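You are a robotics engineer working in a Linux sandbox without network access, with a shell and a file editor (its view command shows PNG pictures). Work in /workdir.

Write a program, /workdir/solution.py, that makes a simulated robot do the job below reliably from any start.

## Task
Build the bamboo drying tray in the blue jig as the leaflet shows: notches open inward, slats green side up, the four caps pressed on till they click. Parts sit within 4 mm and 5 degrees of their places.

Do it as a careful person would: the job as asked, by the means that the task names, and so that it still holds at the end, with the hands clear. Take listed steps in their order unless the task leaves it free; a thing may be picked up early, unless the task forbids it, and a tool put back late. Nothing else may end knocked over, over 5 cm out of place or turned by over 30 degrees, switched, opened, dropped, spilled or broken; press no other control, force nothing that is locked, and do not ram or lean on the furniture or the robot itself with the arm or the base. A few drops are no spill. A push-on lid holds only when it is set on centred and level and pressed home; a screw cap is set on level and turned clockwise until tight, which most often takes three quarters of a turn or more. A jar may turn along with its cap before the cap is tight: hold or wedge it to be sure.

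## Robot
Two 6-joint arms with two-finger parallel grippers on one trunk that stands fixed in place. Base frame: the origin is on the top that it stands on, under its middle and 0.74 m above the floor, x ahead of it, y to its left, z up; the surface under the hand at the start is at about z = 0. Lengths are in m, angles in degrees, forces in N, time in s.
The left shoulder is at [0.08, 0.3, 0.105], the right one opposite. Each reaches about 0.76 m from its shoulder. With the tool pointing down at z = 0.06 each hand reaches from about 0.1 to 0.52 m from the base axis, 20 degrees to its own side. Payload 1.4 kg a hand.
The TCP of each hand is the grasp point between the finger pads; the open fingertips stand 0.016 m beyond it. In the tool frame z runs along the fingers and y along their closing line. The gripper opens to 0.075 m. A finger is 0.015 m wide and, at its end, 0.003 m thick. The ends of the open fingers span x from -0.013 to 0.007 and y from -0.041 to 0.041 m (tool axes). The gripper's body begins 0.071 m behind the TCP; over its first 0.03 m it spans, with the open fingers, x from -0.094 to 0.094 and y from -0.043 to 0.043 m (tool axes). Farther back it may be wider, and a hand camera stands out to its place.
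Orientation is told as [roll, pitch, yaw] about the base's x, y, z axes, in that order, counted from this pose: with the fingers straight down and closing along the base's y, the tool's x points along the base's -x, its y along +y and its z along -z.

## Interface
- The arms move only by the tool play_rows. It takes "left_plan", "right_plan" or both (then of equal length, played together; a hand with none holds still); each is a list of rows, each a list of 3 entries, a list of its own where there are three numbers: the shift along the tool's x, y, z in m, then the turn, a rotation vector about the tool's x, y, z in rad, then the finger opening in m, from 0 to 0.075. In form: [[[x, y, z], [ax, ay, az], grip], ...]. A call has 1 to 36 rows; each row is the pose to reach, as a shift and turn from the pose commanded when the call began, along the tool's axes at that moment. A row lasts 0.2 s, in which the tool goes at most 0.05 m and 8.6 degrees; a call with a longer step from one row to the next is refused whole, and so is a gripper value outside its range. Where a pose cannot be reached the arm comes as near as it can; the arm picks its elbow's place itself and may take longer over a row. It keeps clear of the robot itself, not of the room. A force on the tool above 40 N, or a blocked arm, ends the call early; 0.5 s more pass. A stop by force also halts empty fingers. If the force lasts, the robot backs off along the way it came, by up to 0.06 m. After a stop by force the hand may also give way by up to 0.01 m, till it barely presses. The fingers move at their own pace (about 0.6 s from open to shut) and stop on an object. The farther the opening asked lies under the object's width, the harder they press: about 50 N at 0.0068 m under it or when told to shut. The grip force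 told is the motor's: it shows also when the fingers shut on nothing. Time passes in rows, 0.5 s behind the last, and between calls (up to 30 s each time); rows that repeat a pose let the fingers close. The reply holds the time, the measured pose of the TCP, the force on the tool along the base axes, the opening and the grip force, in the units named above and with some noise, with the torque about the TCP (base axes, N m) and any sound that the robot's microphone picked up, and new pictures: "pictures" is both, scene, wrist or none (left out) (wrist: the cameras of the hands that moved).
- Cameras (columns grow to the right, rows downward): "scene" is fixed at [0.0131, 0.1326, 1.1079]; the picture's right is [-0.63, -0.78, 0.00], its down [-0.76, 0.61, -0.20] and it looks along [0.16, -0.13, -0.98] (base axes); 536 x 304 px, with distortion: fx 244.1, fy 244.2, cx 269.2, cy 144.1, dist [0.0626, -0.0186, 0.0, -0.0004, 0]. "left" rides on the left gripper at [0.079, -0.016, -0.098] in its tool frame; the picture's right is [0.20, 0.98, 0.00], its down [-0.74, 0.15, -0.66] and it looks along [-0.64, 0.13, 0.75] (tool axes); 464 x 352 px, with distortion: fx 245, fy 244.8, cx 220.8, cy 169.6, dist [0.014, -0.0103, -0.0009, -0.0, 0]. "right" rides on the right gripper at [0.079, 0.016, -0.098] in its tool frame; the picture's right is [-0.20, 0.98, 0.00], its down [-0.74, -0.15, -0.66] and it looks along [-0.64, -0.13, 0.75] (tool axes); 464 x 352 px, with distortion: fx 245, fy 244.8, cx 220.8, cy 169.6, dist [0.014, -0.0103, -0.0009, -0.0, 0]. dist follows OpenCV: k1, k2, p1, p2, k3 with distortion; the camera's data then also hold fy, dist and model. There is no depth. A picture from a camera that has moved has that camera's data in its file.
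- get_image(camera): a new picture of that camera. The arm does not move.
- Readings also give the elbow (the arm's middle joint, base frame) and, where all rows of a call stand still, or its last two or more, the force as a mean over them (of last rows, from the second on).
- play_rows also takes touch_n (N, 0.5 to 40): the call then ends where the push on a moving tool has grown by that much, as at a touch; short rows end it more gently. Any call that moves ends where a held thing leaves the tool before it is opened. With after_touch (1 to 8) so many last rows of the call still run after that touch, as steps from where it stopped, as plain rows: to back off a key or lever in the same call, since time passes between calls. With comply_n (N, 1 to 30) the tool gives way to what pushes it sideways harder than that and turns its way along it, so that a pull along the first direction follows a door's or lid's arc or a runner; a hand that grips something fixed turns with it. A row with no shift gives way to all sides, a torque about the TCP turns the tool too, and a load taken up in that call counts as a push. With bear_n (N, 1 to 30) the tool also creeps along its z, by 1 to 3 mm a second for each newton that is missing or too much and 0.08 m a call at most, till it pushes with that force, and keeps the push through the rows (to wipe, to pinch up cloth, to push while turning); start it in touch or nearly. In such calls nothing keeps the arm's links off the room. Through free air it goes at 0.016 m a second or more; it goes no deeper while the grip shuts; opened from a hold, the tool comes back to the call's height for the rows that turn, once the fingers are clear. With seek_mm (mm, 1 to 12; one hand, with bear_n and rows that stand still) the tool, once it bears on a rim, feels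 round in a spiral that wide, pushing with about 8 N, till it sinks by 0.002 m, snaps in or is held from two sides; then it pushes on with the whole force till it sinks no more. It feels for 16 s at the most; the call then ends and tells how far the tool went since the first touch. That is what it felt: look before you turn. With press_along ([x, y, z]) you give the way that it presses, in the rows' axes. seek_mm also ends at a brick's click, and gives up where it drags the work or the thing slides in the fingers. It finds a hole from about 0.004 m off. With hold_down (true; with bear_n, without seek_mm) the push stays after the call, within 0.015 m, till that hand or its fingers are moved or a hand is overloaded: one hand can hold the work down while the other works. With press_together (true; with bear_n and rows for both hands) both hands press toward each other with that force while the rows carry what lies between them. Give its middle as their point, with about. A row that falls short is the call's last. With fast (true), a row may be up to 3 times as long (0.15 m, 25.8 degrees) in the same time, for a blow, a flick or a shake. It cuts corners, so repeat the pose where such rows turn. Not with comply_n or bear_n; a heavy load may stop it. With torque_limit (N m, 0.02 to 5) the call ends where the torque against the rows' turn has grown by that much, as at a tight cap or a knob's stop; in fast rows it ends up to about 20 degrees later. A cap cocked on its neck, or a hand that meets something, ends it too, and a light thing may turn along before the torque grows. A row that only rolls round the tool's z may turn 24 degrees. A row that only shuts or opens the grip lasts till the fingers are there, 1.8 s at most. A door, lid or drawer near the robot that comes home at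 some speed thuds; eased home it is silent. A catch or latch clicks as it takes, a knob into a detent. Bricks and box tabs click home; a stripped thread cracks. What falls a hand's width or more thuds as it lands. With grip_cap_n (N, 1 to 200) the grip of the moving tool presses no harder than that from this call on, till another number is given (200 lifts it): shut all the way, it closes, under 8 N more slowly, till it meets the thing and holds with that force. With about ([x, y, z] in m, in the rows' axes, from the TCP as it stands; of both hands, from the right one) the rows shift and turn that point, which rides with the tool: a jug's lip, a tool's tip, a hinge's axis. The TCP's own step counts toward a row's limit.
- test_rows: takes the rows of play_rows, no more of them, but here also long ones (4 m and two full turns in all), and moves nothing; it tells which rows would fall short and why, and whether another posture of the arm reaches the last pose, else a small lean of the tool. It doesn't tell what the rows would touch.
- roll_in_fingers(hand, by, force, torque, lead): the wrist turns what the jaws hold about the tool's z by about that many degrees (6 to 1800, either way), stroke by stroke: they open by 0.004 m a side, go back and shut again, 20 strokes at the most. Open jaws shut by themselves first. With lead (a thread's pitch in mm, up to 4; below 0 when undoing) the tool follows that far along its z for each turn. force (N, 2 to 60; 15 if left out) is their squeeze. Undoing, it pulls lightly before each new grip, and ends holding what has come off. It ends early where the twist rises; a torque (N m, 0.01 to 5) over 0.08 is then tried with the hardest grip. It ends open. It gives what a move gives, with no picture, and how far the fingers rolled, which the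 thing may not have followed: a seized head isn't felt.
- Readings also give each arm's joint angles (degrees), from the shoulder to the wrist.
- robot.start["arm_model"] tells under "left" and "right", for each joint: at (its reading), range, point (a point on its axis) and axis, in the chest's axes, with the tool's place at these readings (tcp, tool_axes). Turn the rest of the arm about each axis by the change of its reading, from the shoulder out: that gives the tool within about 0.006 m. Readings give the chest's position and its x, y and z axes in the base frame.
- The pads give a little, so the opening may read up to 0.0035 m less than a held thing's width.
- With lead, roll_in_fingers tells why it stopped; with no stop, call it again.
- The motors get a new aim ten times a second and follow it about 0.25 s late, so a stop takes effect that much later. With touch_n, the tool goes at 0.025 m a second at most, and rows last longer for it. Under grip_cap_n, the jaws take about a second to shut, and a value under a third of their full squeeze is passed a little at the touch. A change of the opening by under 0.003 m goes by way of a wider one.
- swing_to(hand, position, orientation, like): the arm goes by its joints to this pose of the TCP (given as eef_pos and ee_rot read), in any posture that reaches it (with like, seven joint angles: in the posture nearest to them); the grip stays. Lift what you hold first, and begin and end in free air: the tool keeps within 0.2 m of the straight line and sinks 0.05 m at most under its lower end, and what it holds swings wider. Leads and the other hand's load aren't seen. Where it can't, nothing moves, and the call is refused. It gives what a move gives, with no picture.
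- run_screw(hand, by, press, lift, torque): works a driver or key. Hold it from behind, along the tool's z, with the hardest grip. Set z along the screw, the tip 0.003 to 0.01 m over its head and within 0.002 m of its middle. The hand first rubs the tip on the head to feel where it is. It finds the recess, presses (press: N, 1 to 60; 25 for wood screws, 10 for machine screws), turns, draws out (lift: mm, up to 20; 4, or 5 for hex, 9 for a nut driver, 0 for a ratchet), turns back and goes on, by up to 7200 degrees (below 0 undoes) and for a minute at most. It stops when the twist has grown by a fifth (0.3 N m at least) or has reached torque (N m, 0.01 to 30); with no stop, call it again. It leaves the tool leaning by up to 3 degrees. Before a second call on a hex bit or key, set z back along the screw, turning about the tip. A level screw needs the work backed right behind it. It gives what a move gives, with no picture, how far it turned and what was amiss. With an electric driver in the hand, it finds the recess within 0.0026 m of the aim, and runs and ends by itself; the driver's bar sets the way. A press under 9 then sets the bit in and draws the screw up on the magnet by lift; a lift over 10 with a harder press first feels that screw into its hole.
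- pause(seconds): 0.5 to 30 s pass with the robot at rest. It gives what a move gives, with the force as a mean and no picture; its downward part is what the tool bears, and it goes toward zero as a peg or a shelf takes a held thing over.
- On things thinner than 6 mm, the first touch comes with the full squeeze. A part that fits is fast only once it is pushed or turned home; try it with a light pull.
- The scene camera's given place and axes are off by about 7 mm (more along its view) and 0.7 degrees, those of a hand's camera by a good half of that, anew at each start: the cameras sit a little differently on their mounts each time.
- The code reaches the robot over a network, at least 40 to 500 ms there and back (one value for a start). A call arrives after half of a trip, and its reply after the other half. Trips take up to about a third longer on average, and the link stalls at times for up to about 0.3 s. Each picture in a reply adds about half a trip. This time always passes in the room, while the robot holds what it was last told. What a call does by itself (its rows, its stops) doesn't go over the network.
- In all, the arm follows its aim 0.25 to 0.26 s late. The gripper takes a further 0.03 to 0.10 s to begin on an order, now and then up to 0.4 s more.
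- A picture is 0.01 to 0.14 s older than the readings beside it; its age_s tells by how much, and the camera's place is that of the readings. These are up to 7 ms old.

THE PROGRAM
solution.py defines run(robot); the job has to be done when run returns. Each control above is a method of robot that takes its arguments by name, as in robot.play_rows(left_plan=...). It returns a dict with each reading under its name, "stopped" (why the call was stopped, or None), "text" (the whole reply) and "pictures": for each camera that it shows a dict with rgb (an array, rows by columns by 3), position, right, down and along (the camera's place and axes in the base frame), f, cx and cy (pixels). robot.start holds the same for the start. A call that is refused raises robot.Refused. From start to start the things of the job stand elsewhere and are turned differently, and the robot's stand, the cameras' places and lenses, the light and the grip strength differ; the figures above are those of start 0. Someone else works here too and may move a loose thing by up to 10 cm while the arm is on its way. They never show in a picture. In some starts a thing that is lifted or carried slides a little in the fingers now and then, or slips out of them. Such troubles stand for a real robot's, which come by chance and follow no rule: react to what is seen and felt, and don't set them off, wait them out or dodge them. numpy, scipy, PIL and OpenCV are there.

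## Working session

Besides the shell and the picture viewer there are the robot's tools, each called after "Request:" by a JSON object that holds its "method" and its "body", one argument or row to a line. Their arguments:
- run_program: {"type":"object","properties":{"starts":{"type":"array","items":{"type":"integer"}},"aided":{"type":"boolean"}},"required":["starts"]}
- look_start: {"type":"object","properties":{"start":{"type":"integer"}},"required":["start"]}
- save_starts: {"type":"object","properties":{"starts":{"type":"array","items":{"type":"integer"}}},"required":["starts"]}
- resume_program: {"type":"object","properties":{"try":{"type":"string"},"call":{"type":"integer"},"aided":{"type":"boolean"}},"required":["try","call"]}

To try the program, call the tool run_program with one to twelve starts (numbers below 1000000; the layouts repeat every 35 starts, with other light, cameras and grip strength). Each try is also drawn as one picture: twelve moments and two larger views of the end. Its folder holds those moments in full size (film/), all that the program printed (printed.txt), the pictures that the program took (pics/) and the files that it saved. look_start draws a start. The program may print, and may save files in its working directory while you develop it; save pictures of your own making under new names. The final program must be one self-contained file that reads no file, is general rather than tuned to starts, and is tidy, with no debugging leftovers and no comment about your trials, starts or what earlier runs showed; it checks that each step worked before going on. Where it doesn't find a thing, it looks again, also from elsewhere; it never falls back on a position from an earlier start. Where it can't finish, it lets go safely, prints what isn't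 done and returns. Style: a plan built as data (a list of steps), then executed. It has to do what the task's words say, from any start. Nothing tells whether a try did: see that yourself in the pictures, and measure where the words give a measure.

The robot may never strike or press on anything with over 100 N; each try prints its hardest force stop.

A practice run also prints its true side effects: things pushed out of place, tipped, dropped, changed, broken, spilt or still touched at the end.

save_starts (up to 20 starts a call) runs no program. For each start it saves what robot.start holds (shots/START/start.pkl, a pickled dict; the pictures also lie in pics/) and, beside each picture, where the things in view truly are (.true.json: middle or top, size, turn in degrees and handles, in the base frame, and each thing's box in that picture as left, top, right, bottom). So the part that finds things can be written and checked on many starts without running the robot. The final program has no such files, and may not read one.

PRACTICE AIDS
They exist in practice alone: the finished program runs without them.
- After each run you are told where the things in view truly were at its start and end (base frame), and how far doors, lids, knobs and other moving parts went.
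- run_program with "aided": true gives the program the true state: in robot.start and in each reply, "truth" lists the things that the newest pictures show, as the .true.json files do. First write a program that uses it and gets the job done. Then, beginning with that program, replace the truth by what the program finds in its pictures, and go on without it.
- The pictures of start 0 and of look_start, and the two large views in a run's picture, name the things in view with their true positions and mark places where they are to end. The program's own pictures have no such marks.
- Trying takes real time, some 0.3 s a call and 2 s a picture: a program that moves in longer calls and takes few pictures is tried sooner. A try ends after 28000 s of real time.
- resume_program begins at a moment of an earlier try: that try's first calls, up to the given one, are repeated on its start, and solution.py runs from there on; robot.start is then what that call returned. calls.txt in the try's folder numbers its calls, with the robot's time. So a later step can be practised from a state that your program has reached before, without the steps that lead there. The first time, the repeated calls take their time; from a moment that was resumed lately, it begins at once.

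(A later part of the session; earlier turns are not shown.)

```bash
cd /workdir && cat src/f_room.py src/g_hand.py
```

```text
# ---------------------------------------------------------------- room for the hands

def finger_points():
    """Points on a finger's lower end, y from its jaw outward."""
    points = []
    for z in np.array([14.9, 12, 9, 5, 0, -6, -12]) * MM:
        x0, x1, inner, outer = (np.interp(-z, -FINGER[:, 0], FINGER[:, k]) for k in range(1, 5))
        points += [(x, y, z) for x in np.linspace(x0, x1, int((x1 - x0) / (4 * MM)) + 2) for y in (inner, outer)]
    return np.array(points)


def body_points():
    """Points on the rest of the hand: the camera, the fingers' roots, the palm and the wrist."""
    camera = product((0.068, 0.09), (-0.03, -0.015, 0, 0.015, 0.03), (-0.09, -0.11))
    roots = [(x, s * (0.015 + np.interp(-z, -FINGER[:, 0], FINGER[:, 4])), z) for z in (-0.025, -0.04, -0.055)
             for x in np.linspace(np.interp(-z, -FINGER[:, 0], FINGER[:, 1]), 0.006, 6) for s in (-1, 0, 1)]
    palm = product(np.linspace(-0.094, 0.006, 8), np.linspace(-0.043, 0.043, 7), [-0.066])
    wrist = product((-0.08, -0.044, -0.01), (-0.035, 0, 0.035), (-0.13, -0.2))
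    return np.array([*camera, *roots, *palm, (0.01, 0, -0.11), (0.025, 0, -0.11), (0.045, 0, -0.11), *wrist])


FINGER_POINTS, BODY_POINTS = finger_points(), body_points()
BODY_CORNERS = BODY_POINTS[ConvexHull(BODY_POINTS).vertices]
FEET = [(lathe(0, [(0.045, 0), (0.045, 0.16)], HAND), foot * [1, 1, 0]) for foot in SHOULDER.values()]
FEET += [(lathe(0, [(0.06, 0), (0.06, 0.7)], HAND), TRUNK[0])]


def jaw_points(opening):
    return np.vstack([(FINGER_POINTS + [0, opening / 2, 0]) * [1, s, 1] for s in (1, -1)])


def underside(kind, more_length=0.0, more_width=0.0):
    length, width = SIZE[kind][0] + 2 * more_length, SIZE[kind][1] + 2 * more_width
    return np.array(list(product(*(np.linspace(-a / 2, a / 2, int(a / 0.012) + 2) for a in (length, width)), [0])))


class Room:
    """All that stands on the table, but for one part: as solids, and as heights seen from above."""

    def __init__(self, belief, foreign, without=None):
        base = belief.arms["right"].base_pose()
        placed = [(solid, part.pose) for part in belief.parts if part is not without and not part.holder
                  for solid in SHAPES[part.kind].solids] + [(solid, base @ pose(foot)) for solid, foot in FEET]
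        self.solids = [(apply(T, solid.corners), solid.planes @ inverse(T)) for solid, T in placed]
        self.height, self.foreign = np.zeros(CELLS, np.float32), foreign
        for corners, _ in sorted(self.solids, key=lambda solid: solid[0][:, 2].max()):
            cover(self.height, corners, float(corners[:, 2].max()))
        self.wide = grown(self.height, 8 * MM)

    def gap(self, poses, points):
        """The least height of these points over what lies under them or close beside."""
        world = apply(poses, points)
        return (world[..., 2] - self.wide[cells_of(world)]).min(-1)

    def clearance(self, poses, points, enough=0.01):
        """The least distance of these points from any solid; below zero inside one."""
        world = apply(poses, points)
        least, low, high = np.full(len(world), enough), world.min(1) - enough, world.max(1) + enough
        for corners, planes in self.solids:
            near = ((corners.max(0) > low) & (corners.min(0) < high)).all(1)
            if near.any():
                least[near] = np.minimum(least[near], (world[near] @ planes[:, :3].T + planes[:, 3]).max(-1).min(-1))
        return least

    def resting(self, kind, T):
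        """How a part comes to rest if it is let down over this place."""
        T, half = levelled(T, 0), max(SIZE[kind][0] / 2 - 3 * MM, MM)
        along, slopes = np.linspace(-half, half, 60), np.linspace(-0.4, 0.4, 161) * (kind != "cap")
        heights = self.height[cells_of(apply(T, along[:, None] * [1, 0, 0]))]
        middles = (heights - slopes[:, None] * along).max(1) + 1e-4 * np.abs(slopes)
        return raised(T, middles.min()) @ pose(axes=turn((0, -np.arctan(slopes[middles.argmin()]), 0)))


def risk(foreign, poses, points=BODY_CORNERS):
    """How deep these points may reach into foreign things, with a margin."""
    world = apply(poses, points)
    height = foreign[cells_of(world)]
    return ((height > 0) * np.maximum(height + 0.02 - world[..., 2], 0)).max(-1)


# ---------------------------------------------------------------- choosing grasps

OPEN = 0.075
NEVER, RELAY_COST, DRAG_COST = 1000.0, 3.0, 9.0
PAD = np.array([0.0005, 0, 0.009])
TIP_HEIGHT = {"batten": 3 * MM, "rail": 2.5 * MM, "slat": 2 * MM, "strip": 2 * MM, "cap": 4 * MM}


def tilted(tilt):
    """Tool axes with the camera looking along +x and the fingers leaning that way."""
    return pose(axes=turn((0, -tilt, 0)) @ TOOL_DOWN)


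def likes(kind):
    """The turns after which a part looks the same."""
    count = {"cap": 18, "rail": 1}.get(kind, 2)
    return np.array([flat(0, 0, 2 * np.pi * k / count) for k in range(count)])


class Grasps:
    """The ways to hold a kind of part, as poses of the tool in the part's frame."""

    def __init__(self, kind):
        half, rows = SIZE[kind][0] / 2, []
        behind = [half] if kind == "cap" else np.r_[0.011, np.arange(0.02, half + 0.001, 0.0175), half + 0.02, 2 * half - 0.03]
        tilts = np.array([-15, 0, 10, 20, 28, 36, 42, 47, 51] + [54] * (kind == "cap")) * DEG
        for tilt, back, way in product(tilts, behind, likes("cap" if kind == "cap" else "slat")):
            axes = tilted(tilt)
            height = max(TIP_HEIGHT[kind] - apply(axes, FINGER_POINTS)[:, 2].min(), 3 * MM - apply(axes, BODY_POINTS)[:, 2].min())
            tool = pose((back - half - apply(axes, [PAD])[0, 0], 0, height)) @ axes
            # The camera should see the part's near end while the part is fitted.
            end = inverse(tool) @ [-half, 0, SIZE[kind][2], 1]
            hidden = np.arctan2(0.079 - end[0], end[2] + 0.098) < 9 * DEG
            carry = 0.3 * (abs(back - half) / 0.06) ** 2 + ((tilt / DEG - 18) / 45) ** 2 + (back < 0.02 < half)
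            fitting = 2.5 * hidden + (max(tilt / DEG - 25, 0) / 10) ** 2 + (max(10 - tilt / DEG, 0) / 20) ** 2
            rows.append((way @ tool, apply(way, [[back - half, 0, 0]])[0], carry, fitting + 3 * (back < 0.03 < half)))
        self.tools, self.points, self.carry, self.fitting = (np.array(column) for column in zip(*rows))


GRASPS = {kind: Grasps(kind) for kind in TIP_HEIGHT}


@dataclass
class Move:
    """One part taken up and set down, swinging about the grasp as the jaws shut; or dragged, if they stay shut."""
    cost: float
    part: Part
    side: str
    tool: np.ndarray
    swing: float
    opening: float
    target: np.ndarray
    final: bool


class Planner:
    """Finds the cheapest way to bring a part to its place, by way of resting places if need be."""

    def __init__(self, belief, foreign, bare, part):
        self.arms, self.part, self.bare, self.grasps = list(belief.arms.values()), part, bare, GRASPS[part.kind]
        self.room, self.full_room = Room(belief, foreign, part), Room(belief, foreign)
        self.start, self.swings, self.openings = self.start_costs()

    def reach_costs(self, tools):
        """For each arm and each pose of the tool: how awkward it is to get there."""
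        costs = np.full((len(self.arms), *tools.shape[:-2]), NEVER)
        for cost, arm in zip(costs, self.arms):
            room = arm.joints(tools)[1] / DEG
            able = room > 2
            chosen = tools[able]
            above = arm.joints(raised(chosen, 0.04))[1] / DEG
            gap = self.room.gap(chosen, BODY_CORNERS)
            cost[able] = (np.maximum(1 - room[able] / 12, 0) ** 2 * 2 + np.clip(1 - above / 4, 0, 3) * 0.3
                          + np.maximum(1 - gap / 0.015, 0) ** 2 * 3 + NEVER * (gap < MM) + 100 * risk(self.room.foreign, chosen))
        return costs

    def crowding(self, room, tools):
        """How tight it is round the fingers, with the opening that suits best."""
        openings = np.minimum(SIZE[self.part.kind][1] + np.array([2, 4, 6, 9, 13, 20, 30, 42, 60]) * MM, OPEN)
        gaps = np.array([room.clearance(tools, jaw_points(opening), 6 * MM) for opening in openings])
        gap, body = gaps.max(0), room.gap(tools, BODY_POINTS)
        cost = 6 * (1 - gap / (6 * MM)) ** 4 + 3 * np.maximum(1 - body / 0.012, 0) ** 2
        return cost + NEVER * ((gap < -MM) | (body < 0)), openings[gaps.argmax(0)]

    def start_costs(self):
        grasps, T, kind = self.grasps, self.part.pose, self.part.kind
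        best = np.full((len(self.arms), len(grasps.tools)), NEVER)
        swings, openings = np.zeros(best.shape), np.zeros(best.shape)
        for swing in np.array([0] if kind == "cap" else [0, -15, 15, -30, 30, -45, 45]) * DEG:
            swung, halfway = (np.array([T @ swing_about(point, angle) for point in grasps.points]) for angle in (swing, swing / 2))
            tools = swung @ grasps.tools
            cost = self.reach_costs(tools) + grasps.carry + (2.5 + abs(swing) / (20 * DEG)) * (swing != 0)
            for failed in self.part.failed:
                cost += 4 * np.exp(-(np.linalg.norm((tools - failed)[:, :3] * [2, 2, 2, 50], axis=(1, 2))) ** 2)
            able = (cost < best).any(0)
            if not able.any():
                continue
            crowding, opening = np.zeros((2, len(tools)))
            crowding[able], opening[able] = self.crowding(self.full_room, tools[able])
            if swing:
                outline = underside(kind) + 5 * MM * UP
                for poses in (swung[able], halfway[able]):
                    crowding[able] += 4 * ((self.room.clearance(poses, outline) < MM) | (risk(self.room.foreign, poses, outline) > 0))
            better = (cost + crowding < best) & able
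            best, swings, openings = (np.where(better, new, old) for new, old in
                                      ((cost + crowding, best), (swing, swings), (opening, openings)))
        return best, swings, openings

    def goal_costs(self, goals):
        tools = goals[:, None] @ self.grasps.tools
        costs = self.reach_costs(tools) + self.grasps.fitting
        able = (costs < NEVER).any(0)
        fingers = self.room.clearance(tools[able], jaw_points(SIZE[self.part.kind][1] + 6 * MM))
        costs[:, able] += NEVER * (fingers < MM) + 3 * np.maximum(1 - self.room.gap(tools[able], BODY_POINTS) / 0.012, 0) ** 2
        return costs.min(1), costs.argmin(1)

    def resting_places(self):
        """Poses on the bare table or on the jig where the part can lie with room round it."""
        kind, chance = self.part.kind, np.random.default_rng(len(self.part.failed))
        spots = np.array([flat(*row) for row in chance.uniform([-0.2, -0.4, -np.pi], [0.27, 0.38, np.pi], (12000, 3))])
        cells = cells_of(apply(spots, underside(kind, 0.015, 0.022)))
        level = self.room.height[cells].max(1)
        middle = np.abs(apply(spots, box_corners(kind) * [0.5, 1, 0])[..., :2]) < [0.09, 0.11]
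        on_jig = (np.abs(level - JIG_TOP) < 0.1 * MM) & middle.all((1, 2))
        usable = on_jig | (level == 0) & (self.bare[cells].mean(1) > 0.97)
        spots[:, 2, 3] = level
        return spots[usable & (self.room.foreign[cells].max(1) == 0)][:900]

    def move_to(self, goals):
        """The first move on the way to any of these poses."""
        onward, which = self.goal_costs(goals)
        targets, final = goals[which], np.ones(onward.shape, bool)
        if (self.start + onward).min() > RELAY_COST + 1.5 and self.start.min() < NEVER:
            spots = self.resting_places()
            rest = self.reach_costs(spots[:, None] @ self.grasps.tools)
            for _ in range(2 * bool(len(spots))):
                from_spot = (rest + (onward + self.grasps.carry)[:, None]).min((0, 2)) + RELAY_COST
                by_spot = rest + from_spot[:, None]
                better = by_spot.min(1) < onward
                onward, final = np.minimum(onward, by_spot.min(1)), final & ~better
                targets[better] = spots[by_spot.argmin(1)[better]]
        total = self.start + onward
        arm, k = at = np.unravel_index(total.argmin(), total.shape)
        tool = swing_about(self.grasps.points[k], self.swings[at]) @ self.grasps.tools[k]
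        return Move(total[at], self.part, self.arms[arm].side, tool, self.swings[at], self.openings[at], targets[at], final[at])

    def drag(self):
        """The move that draws the part out of a tight spot, under the shut fingertips."""
        T, kind = self.part.pose, self.part.kind
        tools = raised(self.grasps.tools, SIZE[kind][2] - TIP_HEIGHT[kind])
        costs = self.reach_costs(T @ tools) + 5 * self.grasps.carry
        costs += NEVER * (self.room.clearance(T @ tools, jaw_points(0)) < 0)
        arm, k = at = np.unravel_index(costs.argmin(), costs.shape)
        ways = 0.03 * likes("cap")[:, :3, 0]
        room = sum(self.room.clearance(np.array([pose(share * way) @ T for way in ways]), underside(kind) + 5 * MM * UP, 0.03)
                   for share in (0.3, 0.6, 1))
        return Move(costs[at], self.part, self.arms[arm].side, tools[k], 0.0, 0.0, pose(ways[room.argmax()]) @ T, False)


def swing_about(point, angle):
    return pose(point) @ flat(0, 0, angle) @ pose(-point)


# ---------------------------------------------------------------- moving an arm

TRAVEL_HEIGHT = 0.088
PARKED = np.array([0, -25, 105, 75, 0, 0]) * DEG
# Shaking the joints by about their friction's dead band lets them come to rest on their aim.
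SHAKE = np.array([0.5, 0.8, -0.5, 0.8, 0.8, 0.8]) * DEG


class Trouble(Exception):
    """A step went wrong in a way that another attempt may mend."""


class Lost(Trouble):
    """A part is not where it was thought to be."""


class Hand:
    def __init__(self, robot, belief, side, foreign):
        self.robot, self.belief, self.side, self.arm, self.foreign = robot, belief, side, belief.arms[side], foreign
        self.aim = self.sent = self.arm.q
        self.bias, self.grip, self.reply, self.parked, self.heard = np.zeros(6), OPEN, robot.start, False, ""

    @property
    def tool(self):
        return self.arm.tool()[0]

    @property
    def load(self):
        return next((part for part in self.belief.parts if part.holder is self.arm), None)

    @property
    def foot(self):
        return apply(self.arm.base_pose(), [SHOULDER[self.side]])[0] * [1, 1, 0]

    def play(self, path, picture=False, **options):
        """Sends joint aims, one a row, with rows put in between where a step is long.  Tells what cut it short."""
        aims = [self.sent]
        for q in np.array(path) + self.bias:
            step = step_to(forward(self.side, aims[-1])[0], forward(self.side, q)[0])
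            angle = max(np.linalg.norm(step[3:]), np.abs(q - aims[-1]).max())
            aims += list(np.linspace(aims[-1], q, int(max(np.linalg.norm(step[:3]) / 0.035, angle / (7 * DEG))) + 2)[1:])
        self.parked, self.aim = False, path[-1]
        for first in range(1, len(aims), 36):
            origin, chunk = inverse(forward(self.side, self.sent)[0]), aims[first:first + 36]
            steps = [step_to(np.eye(4), origin @ forward(self.side, q)[0]) for q in chunk]
            rows = [[step[:3].tolist(), step[3:].tolist(), float(self.grip)] for step in steps]
            extra = {"pictures": "wrist"} if picture and first + 36 >= len(aims) else {}
            self.hear(self.robot.play_rows(**{self.side + "_plan": rows}, **extra, **options))
            self.sent, stop = chunk[-1], self.reply["stopped"] or "out of reach" in self.reply["text"] and "out of reach"
            if stop or options:
                log("   STOP", stop, self.reply["text"].split("time_s")[0], self.reply["text"].split("chest axes")[-1])
                self.stay()
            if stop:
                return stop
        return None

    def hear(self, reply):
        self.reply, self.heard = reply, self.heard + reply["text"]
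        self.arm.read(reply)

    def stay(self):
        """Makes the pose where the arm stands the commanded one, as after a stop that is not known."""
        self.aim = self.sent = self.arm.q
        reading = [self.reply[f"{self.side}_{name}"] for name in ("eef_pos", "ee_rot", "joint angles")]
        with suppress(self.robot.Refused):
            self.hear(self.robot.swing_to(hand=self.side, position=reading[0], orientation=reading[1], like=reading[2]))

    def go(self, path, picture=False):
        stop = self.play(path, picture)
        if stop:
            raise Trouble(f"the {self.side} arm was stopped: {stop}")

    def set_grip(self, opening, picture=False):
        self.grip = float(np.clip(opening, 0, OPEN))
        self.go([self.aim] * 4, picture)

    def outline(self):
        """Points on the fingers, the hand and its load."""
        points = [jaw_points(self.grip)[::5], BODY_CORNERS]
        if self.load:
            points.append(apply(self.load.own_pose(), underside(self.load.kind)))
        return np.vstack(points)

    def within_reach(self, T, wary=False):
        """Joint angles for this pose, shifted toward the shoulder or else away as far as the arm or foreign things ask."""
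        inward = (self.foot - T[:3, 3]) * [1, 1, 0]
        tries = np.tile(T, (50, 1, 1))
        tries[:, :3, 3] += np.r_[0:30, -1:-21:-1][:, None] * 0.005 * inward / np.linalg.norm(inward)
        room = np.minimum(self.arm.joints(tries)[1], DEG) - (wary and risk(self.foreign, tries, self.outline()))
        q = self.arm.joints(tries[np.argmax(room >= room.max() - 0.1 * DEG)])[0]
        return np.clip(q, LIMITS[:, 0] + DEG / 2, LIMITS[:, 1] - DEG / 2)

    def line(self, A, B, pace=0.012):
        step = step_to(A, B)
        count = int(max(np.linalg.norm(step[:3]), 0.15 * np.linalg.norm(step[3:])) / pace) + 1
        return [self.within_reach(nudged(A, step * (i + 1) / count)) for i in range(count)]

    def aloft(self, T):
        """The pose raised till the fingers and their load pass over all parts."""
        return raised(T, max(0, TRAVEL_HEIGHT - apply(T, self.outline())[:, 2].min()))

    def arc(self, A, B):
        """A path round the arm's foot along which a level load stays level."""
        foot = self.foot

        def polar(T):
            x, y, z = T[:3, 3] - foot
            ahead = T[:3, 1] @ [-1j, 1, 0]
            heading = np.arctan2(y, x) + np.angle(ahead / (x + 1j * y))
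            return np.array([np.arctan2(y, x), np.hypot(x, y), z, heading]), turn(-heading * UP) @ T[:3, :3]

        (a, axes_a), (b, axes_b) = polar(A), polar(B)
        tilt = step_to(pose(axes=axes_a), pose(axes=axes_b))[3:]
        count = int(np.abs(np.r_[(b - a) * [12, 35, 35, 9], tilt * 9]).max()) + 1
        path = []
        for share in np.arange(1, count + 1) / count:
            swing, radius, z, heading = a + share * (b - a)
            position = foot + [radius * np.cos(swing), radius * np.sin(swing), z]
            T = pose(position, turn(heading * UP) @ turn(share * tilt) @ axes_a)
            path.append(self.within_reach(self.aloft(T), wary=True))
        return path

    def travel(self, T, picture=False):
        """Up, across and down to this pose; it ends at rest."""
        here = self.arm.tool_at(self.aim)
        up = self.line(here, self.aloft(here))
        across = self.arc(self.arm.tool_at(up[-1]), self.arm.tool_at(self.within_reach(self.aloft(T))))
        over = self.line(self.arm.tool_at(across[-1]), self.aloft(T))
        down = self.line(self.arm.tool_at(over[-1]), T)
        self.go(up + up[-1:] + across + over + down + down[-1:] * 2, picture)

    def glide(self, T, picture=False, pace=0.008):
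        path = self.line(self.arm.tool_at(self.aim), T, pace)
        self.go(path + path[-1:] * 2, picture)

    def settle(self, T, picture=False, pace=0.006, shake=1.0):
        """Goes to a pose nearby with shaking joints, so that it keeps to the line and comes to rest on the pose."""
        path = self.line(self.arm.tool_at(self.aim), T, pace)
        widths = np.r_[np.full(len(path), 0.55), np.linspace(shake, 0, int(14 * shake) + 1)]
        path += path[-1:] * (len(widths) - len(path))
        self.go([q + SHAKE * width * (-1) ** (len(path) - i) for i, (q, width) in enumerate(zip(path, widths))], picture)
        log("   settle", np.round((self.arm.q - self.aim) / DEG, 2), np.round(step_to(T, self.tool)[:3] / MM, 1))
        if shake == 1:
            self.bias = np.clip(self.bias + 0.5 * (self.aim - self.arm.q), -DEG, DEG)

    def park(self):
        if not self.parked:
            self.travel(self.arm.tool_at(PARKED))
            self.parked = True
```

```bash
cd /workdir && cat src/h_eyes.py; cat dev/harness.py; cat dev/wrap.py
```

```text
# ---------------------------------------------------------------- looking

SEEN = 0.42


def squared(T):
    """The jig looks the same both ways round; take the way that faces ahead."""
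    return T if T[0, 0] > 0 else T @ HALF_TURN


def ends(kind):
    return np.array([[-SIZE[kind][0] / 2, 0, 0], [SIZE[kind][0] / 2, 0, 0]]) * (kind != "cap")


@dataclass
class Shot:
    hand: Hand
    reply: dict
    picture: Picture
    clear: np.ndarray


class Eyes:
    """Finds the jig and the parts, and keeps their poses up to date."""

    def __init__(self, robot):
        self.robot, self.belief = robot, Belief(robot.start, flat(-0.3, 0.1, 0))
        self.foreign, self.bare = np.zeros(CELLS, np.float32), np.zeros(CELLS, np.uint8)
        self.hands = {side: Hand(robot, self.belief, side, self.foreign) for side in SHOULDER}
        self.lenses, self.clear, self.chance = {}, {}, np.random.default_rng(0)

    def use(self, side):
        for other in self.hands.values():
            if other.side != side:
                other.park()
        return self.hands[side]

    def picture(self, hand):
        pictures = hand.reply.get("pictures") or {}
        if hand.side not in pictures:
            pictures = self.robot.get_image(camera=hand.side)["pictures"]
        return Picture(pictures[hand.side])

    def look(self, hand, part=None, doubts=(), enough=SEEN):
        """Corrects the state from the hand's picture.  True if it shows the part, within one of these doubts."""
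        picture, state = self.picture(hand), self.belief.state
        before, fits = state.cov.copy(), []
        for doubt in doubts or [None]:
            state.cov = before.copy()
            if doubt is not None:
                part.loosen(doubt)
            fits.append(self.belief.fit(hand.arm, picture))
            if fits[-1].score(part) > 0.7:
                break
        state.cov = before
        fit = max(fits, key=lambda fit: fit.score(part) - 0.04 * fits.index(fit))
        log("   look %.2f" % fit.overall, [round(float(fit.score(part)), 2) for fit in fits], fit.scores.get(part, (0, 0))[1])
        note(self, picture, fit, hand)
        if fit.overall > SEEN and fit.score(part) > enough:
            self.belief.accept(fit)
            return True
        return False

    def calibrate(self):
        """Learns from the fingers how each camera sits, and draws the arms back."""
        for side, hand in self.hands.items():
            self.belief.accept(self.belief.fit(hand.arm, self.picture(hand), fingers=True))
            hand.grip = 0.0
            inward = hand.aim + [-np.sign(SHOULDER[side][1]) * 8 * DEG, -4 * DEG, 0, 0, 0, 0]
            hand.go([inward, PARKED, PARKED, PARKED], picture=True)
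            hand.parked = True
            picture = self.lenses[side] = self.picture(hand)
            fit = self.belief.fit(hand.arm, picture, fingers=True)
            log("fingers", fit.overall)
            self.clear[side] = past_fingers(picture, self.belief.view(hand.arm, picture, self.belief.state.mean)[0][-3:])

    def scene_chart(self):
        picture, chart = Picture(self.robot.get_image(camera="scene")["pictures"]["scene"]), Chart()
        picture.pose = self.belief.arms["right"].base_pose() @ picture.pose
        chart.add(picture, past_robot(picture, self.belief.arms.values()))
        return chart

    def viewpoints(self, points, sides=SHOULDER):
        """All safe poses to look from, with their cameras' places and how sharply each shows these points."""
        room, views, cameras, sharp = Room(self.belief, self.foreign), [], [], []
        for side in sides:
            hand = self.hands[side]
            tools = hand.arm.base_pose() @ pose(SHOULDER[side] * [1, 1, 0]) @ VIEWS
            tools = tools[(hand.arm.joints(tools)[1] > 2 * DEG) & (room.gap(tools, BODY_POINTS) > 0.03)
                          & (risk(self.foreign, tools) == 0)]
            camera = tools @ inverse(hand.tool) @ hand.arm.camera(self.belief.state.mean)[0]
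            views += [(side, T) for T in tools]
            cameras.append(camera[:, :3, 3])
            sharp.append(sharpness(self.lenses[side], self.clear[side], camera, points)[0])
        return views, np.vstack(cameras), np.vstack(sharp)

    def best_views(self, views, worth, count):
        """The worthiest views, unlike each other."""
        tools = np.array([T for _, T in views])
        for _ in range(count):
            side, T = views[worth.argmax()]
            worth = worth * (1 - 0.8 * np.exp(-(((tools - T)[:, :3] * [1, 1, 1, 10]) ** 2).sum((1, 2))))
            yield side, T

    def shoot(self, side, T):
        hand = self.use(side)
        here = hand.arm.tool_at(hand.aim)
        if hand.grip > 0 and hand.aloft(here)[2, 3] > here[2, 3] + 5 * MM:
            hand.glide(hand.aloft(here))
        hand.grip = 0.0
        hand.travel(T, picture=True)
        picture = self.picture(hand)
        picture.pose = hand.arm.camera(self.belief.state.mean)[0]
        return Shot(hand, hand.reply, picture, self.clear[side] & past_robot(picture, self.belief.arms.values(), hand.arm))

    def refit(self, shot):
        shot.hand.arm.read(shot.reply)
        fit = self.belief.fit(shot.hand.arm, shot.picture)
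        shot.hand.arm.read(shot.hand.reply)
        return fit

    def find_jig(self):
        """Sets the frame on the jig, roughly from the scene camera and then exactly from each hand."""
        found = self.scene_chart().find("jig")
        if not found:
            raise Trouble("the jig is not to be seen")
        for arm in self.belief.arms.values():
            arm.anchor = inverse(squared(found[0][1])) @ arm.anchor
        self.foreign[:] = self.scene_chart().foreign()
        shots = []
        for side in ("left", "right"):
            views, _, sharp = self.viewpoints(SHAPES["jig"].samples[::40, :3], [side])
            good = 0
            for view in self.best_views(views, np.minimum(sharp, 0.5).sum(1), 7):
                shot = self.shoot(*view)
                fit = self.refit(shot)
                log("jig view", side, round(fit.overall, 2))
                if fit.overall > 0.55:
                    self.belief.accept(fit)
                    shots.append(shot)
                    good += 1
                if good == 3:
                    break
            else:
                raise Trouble(f"the {side} camera does not find the jig")
        return shots

    def survey(self, centre=(0, 0), radius=1.0, shots=(), hints=()):
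        """Looks over the table round a point, sharply enough to tell every part, and finds those that are missing."""
        points = GRID[::12, ::12].reshape(-1, 3)
        reach = np.min([np.linalg.norm(points - hand.foot, axis=1) for hand in self.hands.values()], 0)
        behind = points[:, 0] < self.hands["left"].foot[0] - 0.1
        points = points[(reach < 0.76) & ~behind & (np.abs(points[:, 1]) < 0.5) & (self.foreign[cells_of(points)] == 0)
                        & (np.linalg.norm(points[:, :2] - centre, axis=1) < radius)]
        views, _, sharp = self.viewpoints(points)
        sharp = np.clip(sharp - 0.2, 0, 0.3 if radius > 0.3 else 0.6) * self.chance.uniform(0.85, 1, (len(views), 1))
        seen, chosen = np.zeros(len(points)), []
        for shot in shots:
            seen = np.maximum(seen, np.clip(sharpness(shot.picture, shot.clear, shot.picture.pose, points)[0] - 0.2, 0, 0.3))
        while len(chosen) < 4 + 12 * radius:
            gain = np.maximum(sharp - seen, 0).sum(1)
            chosen.append(views[gain.argmax()])
            seen = np.maximum(seen, sharp[gain.argmax()])
        chosen.sort(key=lambda view: (self.hands[view[0]].parked, view[0], self.hands[view[0]].arm.joints(view[1])[0][0]))
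        shots = list(shots)
        for view in chosen:
            shots.append(self.shoot(*view))
            fit = self.refit(shots[-1])
            if fit.overall > 0.55:
                self.belief.accept(fit)
        top = max(part.pose[2, 3] + SIZE[part.kind][2] for part in self.belief.parts)
        charts = [Chart(level) for level in np.arange(0, min(top, 0.05), 0.022)]
        for shot in shots:
            shot.hand.arm.read(shot.reply)
            shot.picture.pose = shot.hand.arm.camera(self.belief.state.mean)[0]
            for chart in charts:
                chart.add(shot.picture, shot.clear)
        for kinds in (("slat", "rail", "batten", "strip"), ("cap",)):
            self.identify(charts, shots, [kind for kind in kinds if self.belief.missing(kind)], hints)
        for shot in shots:
            fit = self.refit(shot)
            if fit.overall > 0.5:
                self.belief.accept(fit)
        return charts[0]

    def identify(self, charts, shots, kinds, hints):
        """Tries what looks like a missing part against the pictures, and keeps what fits best."""
        room = Room(self.belief, self.foreign)
        trials = [(*self.trial(self.belief.missing(kind)[0], T, shots), kind) for kind, T in hints if kind in kinds]
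        for kind, chart in product(kinds, charts):
            places = [room.resting(kind, T) for _, T in chart.find(kind, self.belief.parts)]
            places = [T for T in places if abs(T[2, 3] - chart.level) < 0.02][:len(self.belief.missing(kind)) + 4]
            trials += [(*self.trial(self.belief.missing(kind)[0], T @ way, shots, room), kind) for T in places
                       for way in ((np.eye(4), HALF_TURN) if kind == "rail" else [np.eye(4)])]
        for score, T, kind in sorted(trials, key=lambda trial: -trial[0]):
            core = underside(kind, -4 * MM, -4 * MM) * [0.8, 1, 1] + (SIZE[kind][2] - 3 * MM) * UP
            free = Room(self.belief, self.foreign).clearance(T[None], core)[0] > 0
            log("  trial", kind, round(score, 2), T[:3, 3].round(3), free, bool(self.belief.missing(kind)))
            if score > SEEN and free and self.belief.missing(kind):
                self.belief.missing(kind)[0].put(T, on_table(3 * MM, 1.5 * DEG * (kind != "cap")))

    def trial(self, part, T, shots, room=None):
        """How well the part, put about here, fits the pictures that show the place best; and where it then lies."""
        points = apply(T, underside(part.kind))
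        worth = [np.sqrt(sharpness(shot.picture, shot.clear, shot.picture.pose, points)[0]).sum() for shot in shots]
        scores = [(0, 4)]
        for i in np.argsort(worth)[::-1][:3]:
            part.put(T, on_table(6 * MM, 2.5 * DEG * (part.kind != "cap")))
            fit = self.refit(shots[i])
            score, count = fit.scores.get(part, (0, 0))
            if count:
                score *= min(shots[i].picture.shows(shots[i].picture.bodies, self.belief.parts.index(part)) / 0.7, 1)
            scores.append((score, count))
            if score > SEEN:
                T = room.resting(part.kind, part.own_pose(fit.mean)) if room else part.own_pose(fit.mean)
        part.forget()
        score, count = np.array(scores).T
        return np.average(score, weights=count), T

    def search(self, part, guesses):
        """Looks for a part that was lost from sight, in ever wider circles round where it may be."""
        part.forget()
        for radius in (0.17, 0.25, 1.0):
            if part.anchor is None:
                self.survey(guesses[0][:2, 3], radius, hints=[(part.kind, T) for T in guesses])

    def side_views(self, hand, part):
        """Poses from which this hand's camera sees the part from its side, where a raised end shows."""
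        points = apply(part.pose, ends(part.kind) + SIZE[part.kind][2] * UP)
        views, cameras, sharp = self.viewpoints(np.vstack([points, points.mean(0) + 0.02 * UP]), [hand.side])
        rays = points[None] - cameras[:, None]
        rays /= np.linalg.norm(rays, axis=2, keepdims=True)
        oblique = np.abs(rays @ part.pose[:3, 1]) if part.kind != "cap" else np.linalg.norm(rays[..., :2], axis=2)
        way = np.linalg.norm((np.array([T for _, T in views]) - hand.tool)[:, :3] * [1, 1, 1, 4], axis=(1, 2))
        worth = (sharp.min(1) + 0.05 * sharp.mean(1)) * (0.1 + np.minimum(oblique, 0.55).min(1)) / (4 + way)
        return self.best_views(views, worth, 2)


VIEWS = np.array([flat(0, 0, swing * DEG) @ flat(radius, 0, roll * DEG, z) @ tilted(tilt * DEG)
                  for swing, radius, roll, (tilt, z) in
                  product(range(-96, 97, 8), np.arange(0.18, 0.55, 0.06), range(-105, 106, 35),
                          ((0, 0.11), (15, 0.17), (20, 0.11), (28, 0.22)))])


"""dev harness: logs to log.txt, records calls, checkpoints before each step, resumes from them"""
import kin,core,shutil,pickle,glob,time,os,traceback,json
import numpy as np
def save(job,R,fn):
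    class P(pickle.Pickler):
        def persistent_id(s,o): return 'R' if o is R else None
    P(open(fn,'wb')).dump(job)
def restore(R,fn):
    class U(pickle.Unpickler):
        def persistent_load(s,i): return R
    return U(open(fn,'rb')).load()
class Rec(kin.Rec):
    t=0
    def __getattr__(s,name):
        g=kin.Rec.__getattr__(s,name)
        def h(**k):
            r=g(**k);s.t=r.get('time_s',s.t);return r
        return h
def run(robot):
    cfg=json.load(open('/workdir/dev/cfg.json')) if os.path.exists('/workdir/dev/cfg.json') else {}
    shutil.copy('/workdir/dev/core.py','core_used.py');R=Rec(robot);f=open('log.txt','w');t0=time.time()
    def log(*w): print(f'{R.n:4d} {R.t:6.0f} {time.time()-t0:5.0f}|',*w,file=f,flush=True)
    core.log=log;co=core.Job.carry_out
    def carry_out(job,step):
        k=core.make_plan().index(step)
        if k>=cfg.get('until',99): return False
        R.n0=R.n;save(job,R,f'ckpt_{k:02d}_call{R.n}_t{R.t:.1f}.pkl');return co(job,step)
    core.Job.carry_out=carry_out
    if cfg.get('hook'): __import__(cfg['hook']).install(core,R,cfg)
    try:
        if R.start['time_s']>0:
            fn=sorted(glob.glob(f"/workdir/runs/*/ckpt_*_t{R.start['time_s']:.1f}.pkl"))[0];b=os.path.basename(fn).split('_')
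            R.n=int(b[2][4:]);job=restore(R,fn);log('resumed',fn);job.run(core.make_plan()[int(b[1]):])
        else: core.run(R)
    except Exception: log(traceback.format_exc());print(traceback.format_exc()[-600:])
    log('END');print('END calls',R.n,'sim',R.t,'real',round(time.time()-t0),'cpu',round(time.process_time()))
import os;os.environ['OPENBLAS_NUM_THREADS']='1'
import sys; sys.path.insert(0,'/workdir/dev')
import harness
def run(robot): harness.run(robot)
```

```bash
cd /workdir && for s in 2 20 11 7; do echo == $s; wc -l runs/012_start$s/log.txt; grep -E "^.{18}the |TROUBLE|STOP" runs/012_start$s/log.txt | cut -c1-190 | head -80; done | head -150
```

```text
== 2
263 runs/012_start2/log.txt
  95    456   618| TROUBLE the rail is not where it was laid down
 268   1628  1939| TROUBLE the rail is not where it was
 308   1889  2243| TROUBLE the rail is not where it was
== 20
1327 runs/012_start20/log.txt
 199    929  1277|    STOP stopped in row 9 (right hand): the held thing left the tool; the commanded pose is now the measured one  : [[1.0, 0.0, 0.0], [0.0, 1.0, 0.0], [0.0, 0.0, 1.0]]
 200    930  1277| TROUBLE the right arm was stopped: stopped in row 9 (right hand): the held thing left the tool; the commanded pose is now the measured one
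 494   2245  3110| TROUBLE the strip is not where it was
 531   2420  3376|    STOP False  : [[1.0, 0.0, 0.0001], [0.0, 1.0, 0.0], [-0.0001, 0.0, 1.0]]
 533   2424  3388|    STOP False  : [[1.0, 0.0, 0.0002], [0.0, 1.0, 0.0], [-0.0002, 0.0, 1.0]]
 535   2429  3401|    STOP False  : [[1.0, 0.0, 0.0002], [0.0, 1.0, 0.0], [-0.0002, 0.0, 1.0]]
 537   2433  3412|    STOP False  : [[1.0, 0.0, 0.0003], [0.0, 1.0, -0.0001], [-0.0003, 0.0001, 1.0]]
 539   2439  3428| TROUBLE the cap is no longer seen in the hand
 581   2709  3748| TROUBLE the cap has been moved
 584   2726  3768| TROUBLE the cap has been moved
 587   2738  3782| TROUBLE the cap is not where it was
 598   2806  3858| TROUBLE the cap is not where it was
 609   2871  3943| TROUBLE the cap is not where it was
 619   2931  4035| TROUBLE the cap is not where it was
 630   2994  4133| TROUBLE the cap has been moved
 636   3023  4178|    STOP stopped in row 6 (left hand): the arm was blocked (hand on something outside); the commanded pose is now the measured one  : [[1.0, 0.0, 0.0], [0.0, 1.0, 0.0], [0.
 637   3024  4179| TROUBLE the left arm was stopped: stopped in row 6 (left hand): the arm was blocked (hand on something outside); the commanded pose is now the measured one
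 640   3039  4200| TROUBLE the cap has been moved
== 11
1005 runs/012_start11/log.txt
 172    758  1013| TROUBLE the slat is no longer seen in the hand
 215    964  1359| TROUBLE the slat is no longer seen in the hand
 231   1045  1470|    STOP stopped in row 8 (right hand): the held thing left the tool; the commanded pose is now the measured one  : [[1.0, 0.0, 0.0], [0.0, 1.0, 0.0], [0.0, 0.0, 1.0]]
 232   1046  1471| TROUBLE the right arm was stopped: stopped in row 8 (right hand): the held thing left the tool; the commanded pose is now the measured one
 410   1808  2570|    STOP stopped in row 8 (right hand): the held thing left the tool; the commanded pose is now the measured one  : [[1.0, 0.0, 0.0], [0.0, 1.0, 0.0], [0.0, 0.0, 1.0]]
 411   1809  2571| TROUBLE the right arm was stopped: stopped in row 8 (right hand): the held thing left the tool; the commanded pose is now the measured one
== 7
1460 runs/012_start7/log.txt
 157    755   966| TROUBLE the slat has been moved
 189    899  1191| TROUBLE the slat is no longer seen in the hand
 433   1975  2665|    STOP False  : [[1.0, 0.0, 0.0001], [0.0, 1.0, 0.0], [-0.0001, 0.0, 1.0]]
 435   1980  2677|    STOP False  : [[1.0, 0.0, 0.0002], [0.0, 1.0, 0.0], [-0.0002, 0.0, 1.0]]
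 437   1984  2688|    STOP False  : [[1.0, 0.0, 0.0002], [0.0, 1.0, 0.0], [-0.0002, 0.0, 1.0]]
 439   1989  2700|    STOP False  : [[1.0, 0.0, 0.0003], [0.0, 1.0, 0.0], [-0.0003, 0.0, 1.0]]
 443   2003  2733|    STOP False  : [[1.0, 0.0, 0.0001], [0.0, 1.0, 0.0], [-0.0001, 0.0, 1.0]]
 445   2007  2744|    STOP False  : [[1.0, 0.0, 0.0001], [0.0, 1.0, 0.0], [-0.0001, 0.0, 1.0]]
 447   2012  2755|    STOP False  : [[1.0, 0.0, 0.0002], [0.0, 1.0, 0.0], [-0.0002, 0.0, 1.0]]
 449   2016  2765|    STOP False  : [[1.0, 0.0, 0.0003], [0.0, 1.0, 0.0], [-0.0003, 0.0, 1.0]]
 454   2035  2798|    STOP False  : [[1.0, 0.0, 0.0001], [0.0, 1.0, 0.0], [-0.0001, 0.0, 1.0]]
 456   2039  2809|    STOP False  : [[1.0, 0.0, 0.0001], [0.0, 1.0, 0.0], [-0.0001, 0.0, 1.0]]
 458   2044  2819|    STOP False  : [[1.0, 0.0, 0.0002], [0.0, 1.0, 0.0], [-0.0002, 0.0, 1.0]]
 460   2048  2829|    STOP False  : [[1.0, 0.0, 0.0003], [0.0, 1.0, 0.0], [-0.0003, 0.0, 1.0]]
 464   2062  2857|    STOP False  : [[1.0, 0.0, 0.0001], [0.0, 1.0, 0.0], [-0.0001, 0.0, 1.0]]
 466   2067  2867|    STOP False  : [[1.0, 0.0, 0.0001], [0.0, 1.0, 0.0], [-0.0001, 0.0, 1.0]]
 468   2072  2876|    STOP False  : [[1.0, 0.0, 0.0002], [0.0, 1.0, 0.0], [-0.0002, 0.0, 1.0]]
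 470   2076  2885|    STOP False  : [[1.0, 0.0, 0.0003], [0.0, 1.0, 0.0], [-0.0003, 0.0, 1.0]]
 475   2095  2918|    STOP False  : [[1.0, 0.0, 0.0001], [0.0, 1.0, 0.0], [-0.0001, 0.0, 1.0]]
 477   2099  2926|    STOP False  : [[1.0, 0.0, 0.0001], [0.0, 1.0, 0.0], [-0.0001, 0.0, 1.0]]
 479   2104  2936|    STOP False  : [[1.0, 0.0, 0.0002], [0.0, 1.0, 0.0], [-0.0002, 0.0, 1.0]]
 481   2108  2945|    STOP False  : [[1.0, 0.0, 0.0003], [0.0, 1.0, 0.0], [-0.0003, 0.0, 1.0]]
 486   2127  2978|    STOP False  : [[1.0, 0.0, 0.0001], [0.0, 1.0, 0.0], [-0.0001, 0.0, 1.0]]
 488   2131  2987|    STOP False  : [[1.0, 0.0, 0.0001], [0.0, 1.0, 0.0], [-0.0001, 0.0, 1.0]]
 490   2136  2996|    STOP False  : [[1.0, 0.0, 0.0002], [0.0, 1.0, 0.0], [-0.0002, 0.0, 1.0]]
 492   2140  3005|    STOP False  : [[1.0, 0.0, 0.0003], [0.0, 1.0, 0.0], [-0.0003, 0.0, 1.0]]
 496   2155  3031|    STOP False  : [[1.0, 0.0, 0.0001], [0.0, 1.0, 0.0], [-0.0001, 0.0, 1.0]]
 498   2160  3041|    STOP False  : [[1.0, 0.0, 0.0002], [0.0, 1.0, 0.0], [-0.0002, 0.0, 1.0]]
 500   2164  3052|    STOP False  : [[1.0, 0.0, 0.0002], [0.0, 1.0, 0.0], [-0.0002, 0.0, 1.0]]
 502   2169  3066|    STOP False  : [[1.0, 0.0, 0.0003], [0.0, 1.0, 0.0], [-0.0003, 0.0, 1.0]]
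 518   2239  3189|    STOP False  : [[1.0, 0.0, 0.0001], [0.0, 1.0, 0.0], [-0.0001, 0.0, 1.0]]
 520   2244  3201|    STOP False  : [[1.0, 0.0, 0.0002], [0.0, 1.0, 0.0], [-0.0002, 0.0, 1.0]]
 522   2248  3212|    STOP False  : [[1.0, 0.0, 0.0002], [0.0, 1.0, 0.0], [-0.0002, 0.0, 1.0]]
 524   2253  3225|    STOP False  : [[1.0, 0.0, 0.0003], [0.0, 1.0, 0.0], [-0.0003, 0.0, 1.0]]
 530   2275  3276|    STOP False  : [[1.0, 0.0, 0.0001], [0.0, 1.0, 0.0], [-0.0001, 0.0, 1.0]]
 532   2280  3288|    STOP False  : [[1.0, 0.0, 0.0002], [0.0, 1.0, 0.0], [-0.0002, 0.0, 1.0]]
 534   2284  3300|    STOP False  : [[1.0, 0.0, 0.0002], [0.0, 1.0, 0.0], [-0.0002, 0.0, 1.0]]
 536   2289  3311|    STOP False  : [[1.0, 0.0, 0.0003], [0.0, 1.0, 0.0], [-0.0003, 0.0, 1.0]]
 541   2308  3352|    STOP False  : [[1.0, 0.0, 0.0001], [0.0, 1.0, 0.0], [-0.0001, 0.0, 1.0]]
 543   2312  3361|    STOP False  : [[1.0, 0.0, 0.0002], [0.0, 1.0, 0.0], [-0.0002, 0.0, 1.0]]
 545   2317  3373|    STOP False  : [[1.0, 0.0, 0.0002], [0.0, 1.0, 0.0], [-0.0002, 0.0, 1.0]]
 547   2321  3384|    STOP False  : [[1.0, 0.0, 0.0003], [0.0, 1.0, 0.0], [-0.0003, 0.0, 1.0]]
 553   2344  3427|    STOP False  : [[1.0, 0.0, 0.0001], [0.0, 1.0, 0.0], [-0.0001, 0.0, 1.0]]
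 555   2348  3437|    STOP False  : [[1.0, 0.0, 0.0001], [0.0, 1.0, 0.0], [-0.0001, 0.0, 1.0]]
 557   2353  3446|    STOP False  : [[1.0, 0.0, 0.0002], [0.0, 1.0, 0.0], [-0.0002, 0.0, 1.0]]
 559   2358  3453|    STOP False  : [[1.0, 0.0, 0.0003], [0.0, 1.0, 0.0], [-0.0003, 0.0, 1.0]]
 565   2380  3492|    STOP False  : [[1.0, 0.0, 0.0], [0.0, 1.0, 0.0], [0.0, 0.0, 1.0]]
 567   2385  3502|    STOP False  : [[1.0, 0.0, 0.0001], [0.0, 1.0, 0.0], [-0.0001, 0.0, 1.0]]
 569   2389  3513|    STOP False  : [[1.0, 0.0, 0.0002], [0.0, 1.0, 0.0], [-0.0002, 0.0, 1.0]]
 571   2394  3527|    STOP False  : [[1.0, 0.0, 0.0003], [0.0, 1.0, 0.0], [-0.0003, 0.0, 1.0]]
 576   2413  3565|    STOP False  : [[1.0, 0.0, 0.0001], [0.0, 1.0, 0.0], [-0.0001, 0.0, 1.0]]
 578   2418  3575|    STOP False  : [[1.0, 0.0, 0.0002], [0.0, 1.0, 0.0], [-0.0002, 0.0, 1.0]]
 580   2422  3587|    STOP False  : [[1.0, 0.0, 0.0002], [0.0, 1.0, 0.0], [-0.0002, 0.0, 1.0]]
 582   2426  3602|    STOP False  : [[1.0, 0.0, 0.0003], [0.0, 1.0, 0.0], [-0.0003, 0.0, 1.0]]
 587   2445  3643|    STOP False  : [[1.0, 0.0, 0.0001], [0.0, 1.0, 0.0], [-0.0001, 0.0, 1.0]]
 589   2450  3656|    STOP False  : [[1.0, 0.0, 0.0002], [0.0, 1.0, 0.0], [-0.0002, 0.0, 1.0]]
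 591   2454  3671|    STOP False  : [[1.0, 0.0, 0.0002], [0.0, 1.0, 0.0], [-0.0002, 0.0, 1.0]]
 593   2459  3682|    STOP False  : [[1.0, 0.0, 0.0003], [0.0, 1.0, 0.0], [-0.0003, 0.0, 1.0]]
 598   2478  3717| TROUBLE the cap is not where it was laid down
 613   2553  3802| TROUBLE the cap is no longer seen in the hand
 657   2757  4197| TROUBLE the fingers did not get the cap
 665   2784  4232| TROUBLE the cap is no longer seen in the hand
 676   2838  4305| TROUBLE the cap is not where it was
 691   2910  4390| TROUBLE the cap is no longer seen in the hand
 710   3008  4525| TROUBLE the cap is no longer seen in the hand
```

```bash
cd /workdir && awk 'NR>30' tmp/top.txt | grep -E "python|Mem|^0" | sed -n '1,60p'
```

```text
02:26:39
 4008 agent     20   0  587960 209604  53224 S  34.0   5.1   0:16.28 python3.13
 4002 agent     20   0  582592 204672  53416 S   4.9   5.0   0:17.21 python3.13
 4003 agent     20   0   19348  15648   8768 S   4.9   0.4   0:00.44 python3.13
Mem:            3984         974        2702          13         529        3010
02:27:40
 4002 agent     20   0  658448 279376  53416 R  79.1   6.8   0:19.49 python3.13
 4011 agent     20   0  661940 283964  53456 R  46.5   7.0   0:23.40 python3.13
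 4008 agent     20   0  655136 276960  53224 R  37.2   6.8   0:21.36 python3.13
 4014 agent     20   0  618864 239808  53108 R  37.2   5.9   0:27.14 python3.13
Mem:            3984        1216        2489          13         500        2768
02:28:40
 4008 agent     20   0  657124 279064  53224 R  98.0   6.8   0:52.58 python3.13
  443 root      20   0   21712  16012   5556 S   9.8   0.4   2:28.91 python3.13
Mem:            3984        1080        2617          13         508        2904
02:29:40
  443 root      20   0   21712  16012   5556 S   4.9   0.4   2:29.63 python3.13
Mem:            3984        1055        2627          13         524        2929
02:30:40
  443 root      20   0   21712  16012   5556 S   4.9   0.4   2:30.39 python3.13
Mem:            3984        1064        2617          13         525        2920
02:31:41
Mem:            3984        1016        2638          13         552        2968
02:32:41
  443 root      20   0   21712  16012   5556 S   4.9   0.4   2:31.82 python3.13
Mem:            3984        1065        2599          13         543        2919
02:33:41
  443 root      20   0   21712  16012   5556 S   4.9   0.4   2:32.57 python3.13
Mem:            3984        1034        2610          13         563        2950
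02:34:41
Mem:            3984        1036        2627          13         544        2948
02:35:42
Mem:            3984         998        2702          13         507        2986
02:36:42
 4011 agent     20   0  590044 209684  53504 R 102.7   5.1   1:52.41 python3.13
 4014 agent     20   0  618188 238816  53220 R  73.4   5.9   1:16.88 python3.13
 4005 agent     20   0   19288  15632   8776 S   4.9   0.4   0:01.70 python3.13
Mem:            3984        1068        2652          13         487        2916
02:37:42
 4011 agent     20   0  629252 251364  53504 R 103.6   6.2   2:01.16 python3.13
Mem:            3984        1084        2638          13         485        2900
02:38:42
Mem:            3984        1009        2698          13         501        2975
02:39:43
 4011 agent     20   0  684936 307048  53504 R  97.7   7.5   2:35.08 python3.13
Mem:            3984        1132        2568          13         507        2852
02:40:43
Mem:            3984        1139        2551          13         517        2845
02:41:43
Mem:            3984        1127        2544          13         536        2856
02:42:43
 4014 agent     20   0  621512 243540  53220 R  93.4   6.0   2:01.77 python3.13
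 4008 agent     20   0  614468 236488  53272 S  63.9   5.8   1:39.95 python3.13
 4003 agent     20   0   19348  15696   8768 S   4.9   0.4   0:02.44 python3.13
Mem:            3984        1209        2482          13         517        2775
02:43:43
  443 root      20   0   21712  16012   5556 S   4.9   0.4   2:40.18 python3.13
Mem:            3984        1102        2584          13         522        2882
02:44:44
 4011 agent     20   0  688356 310596  53504 R  96.4   7.6   3:33.12 python3.13
```

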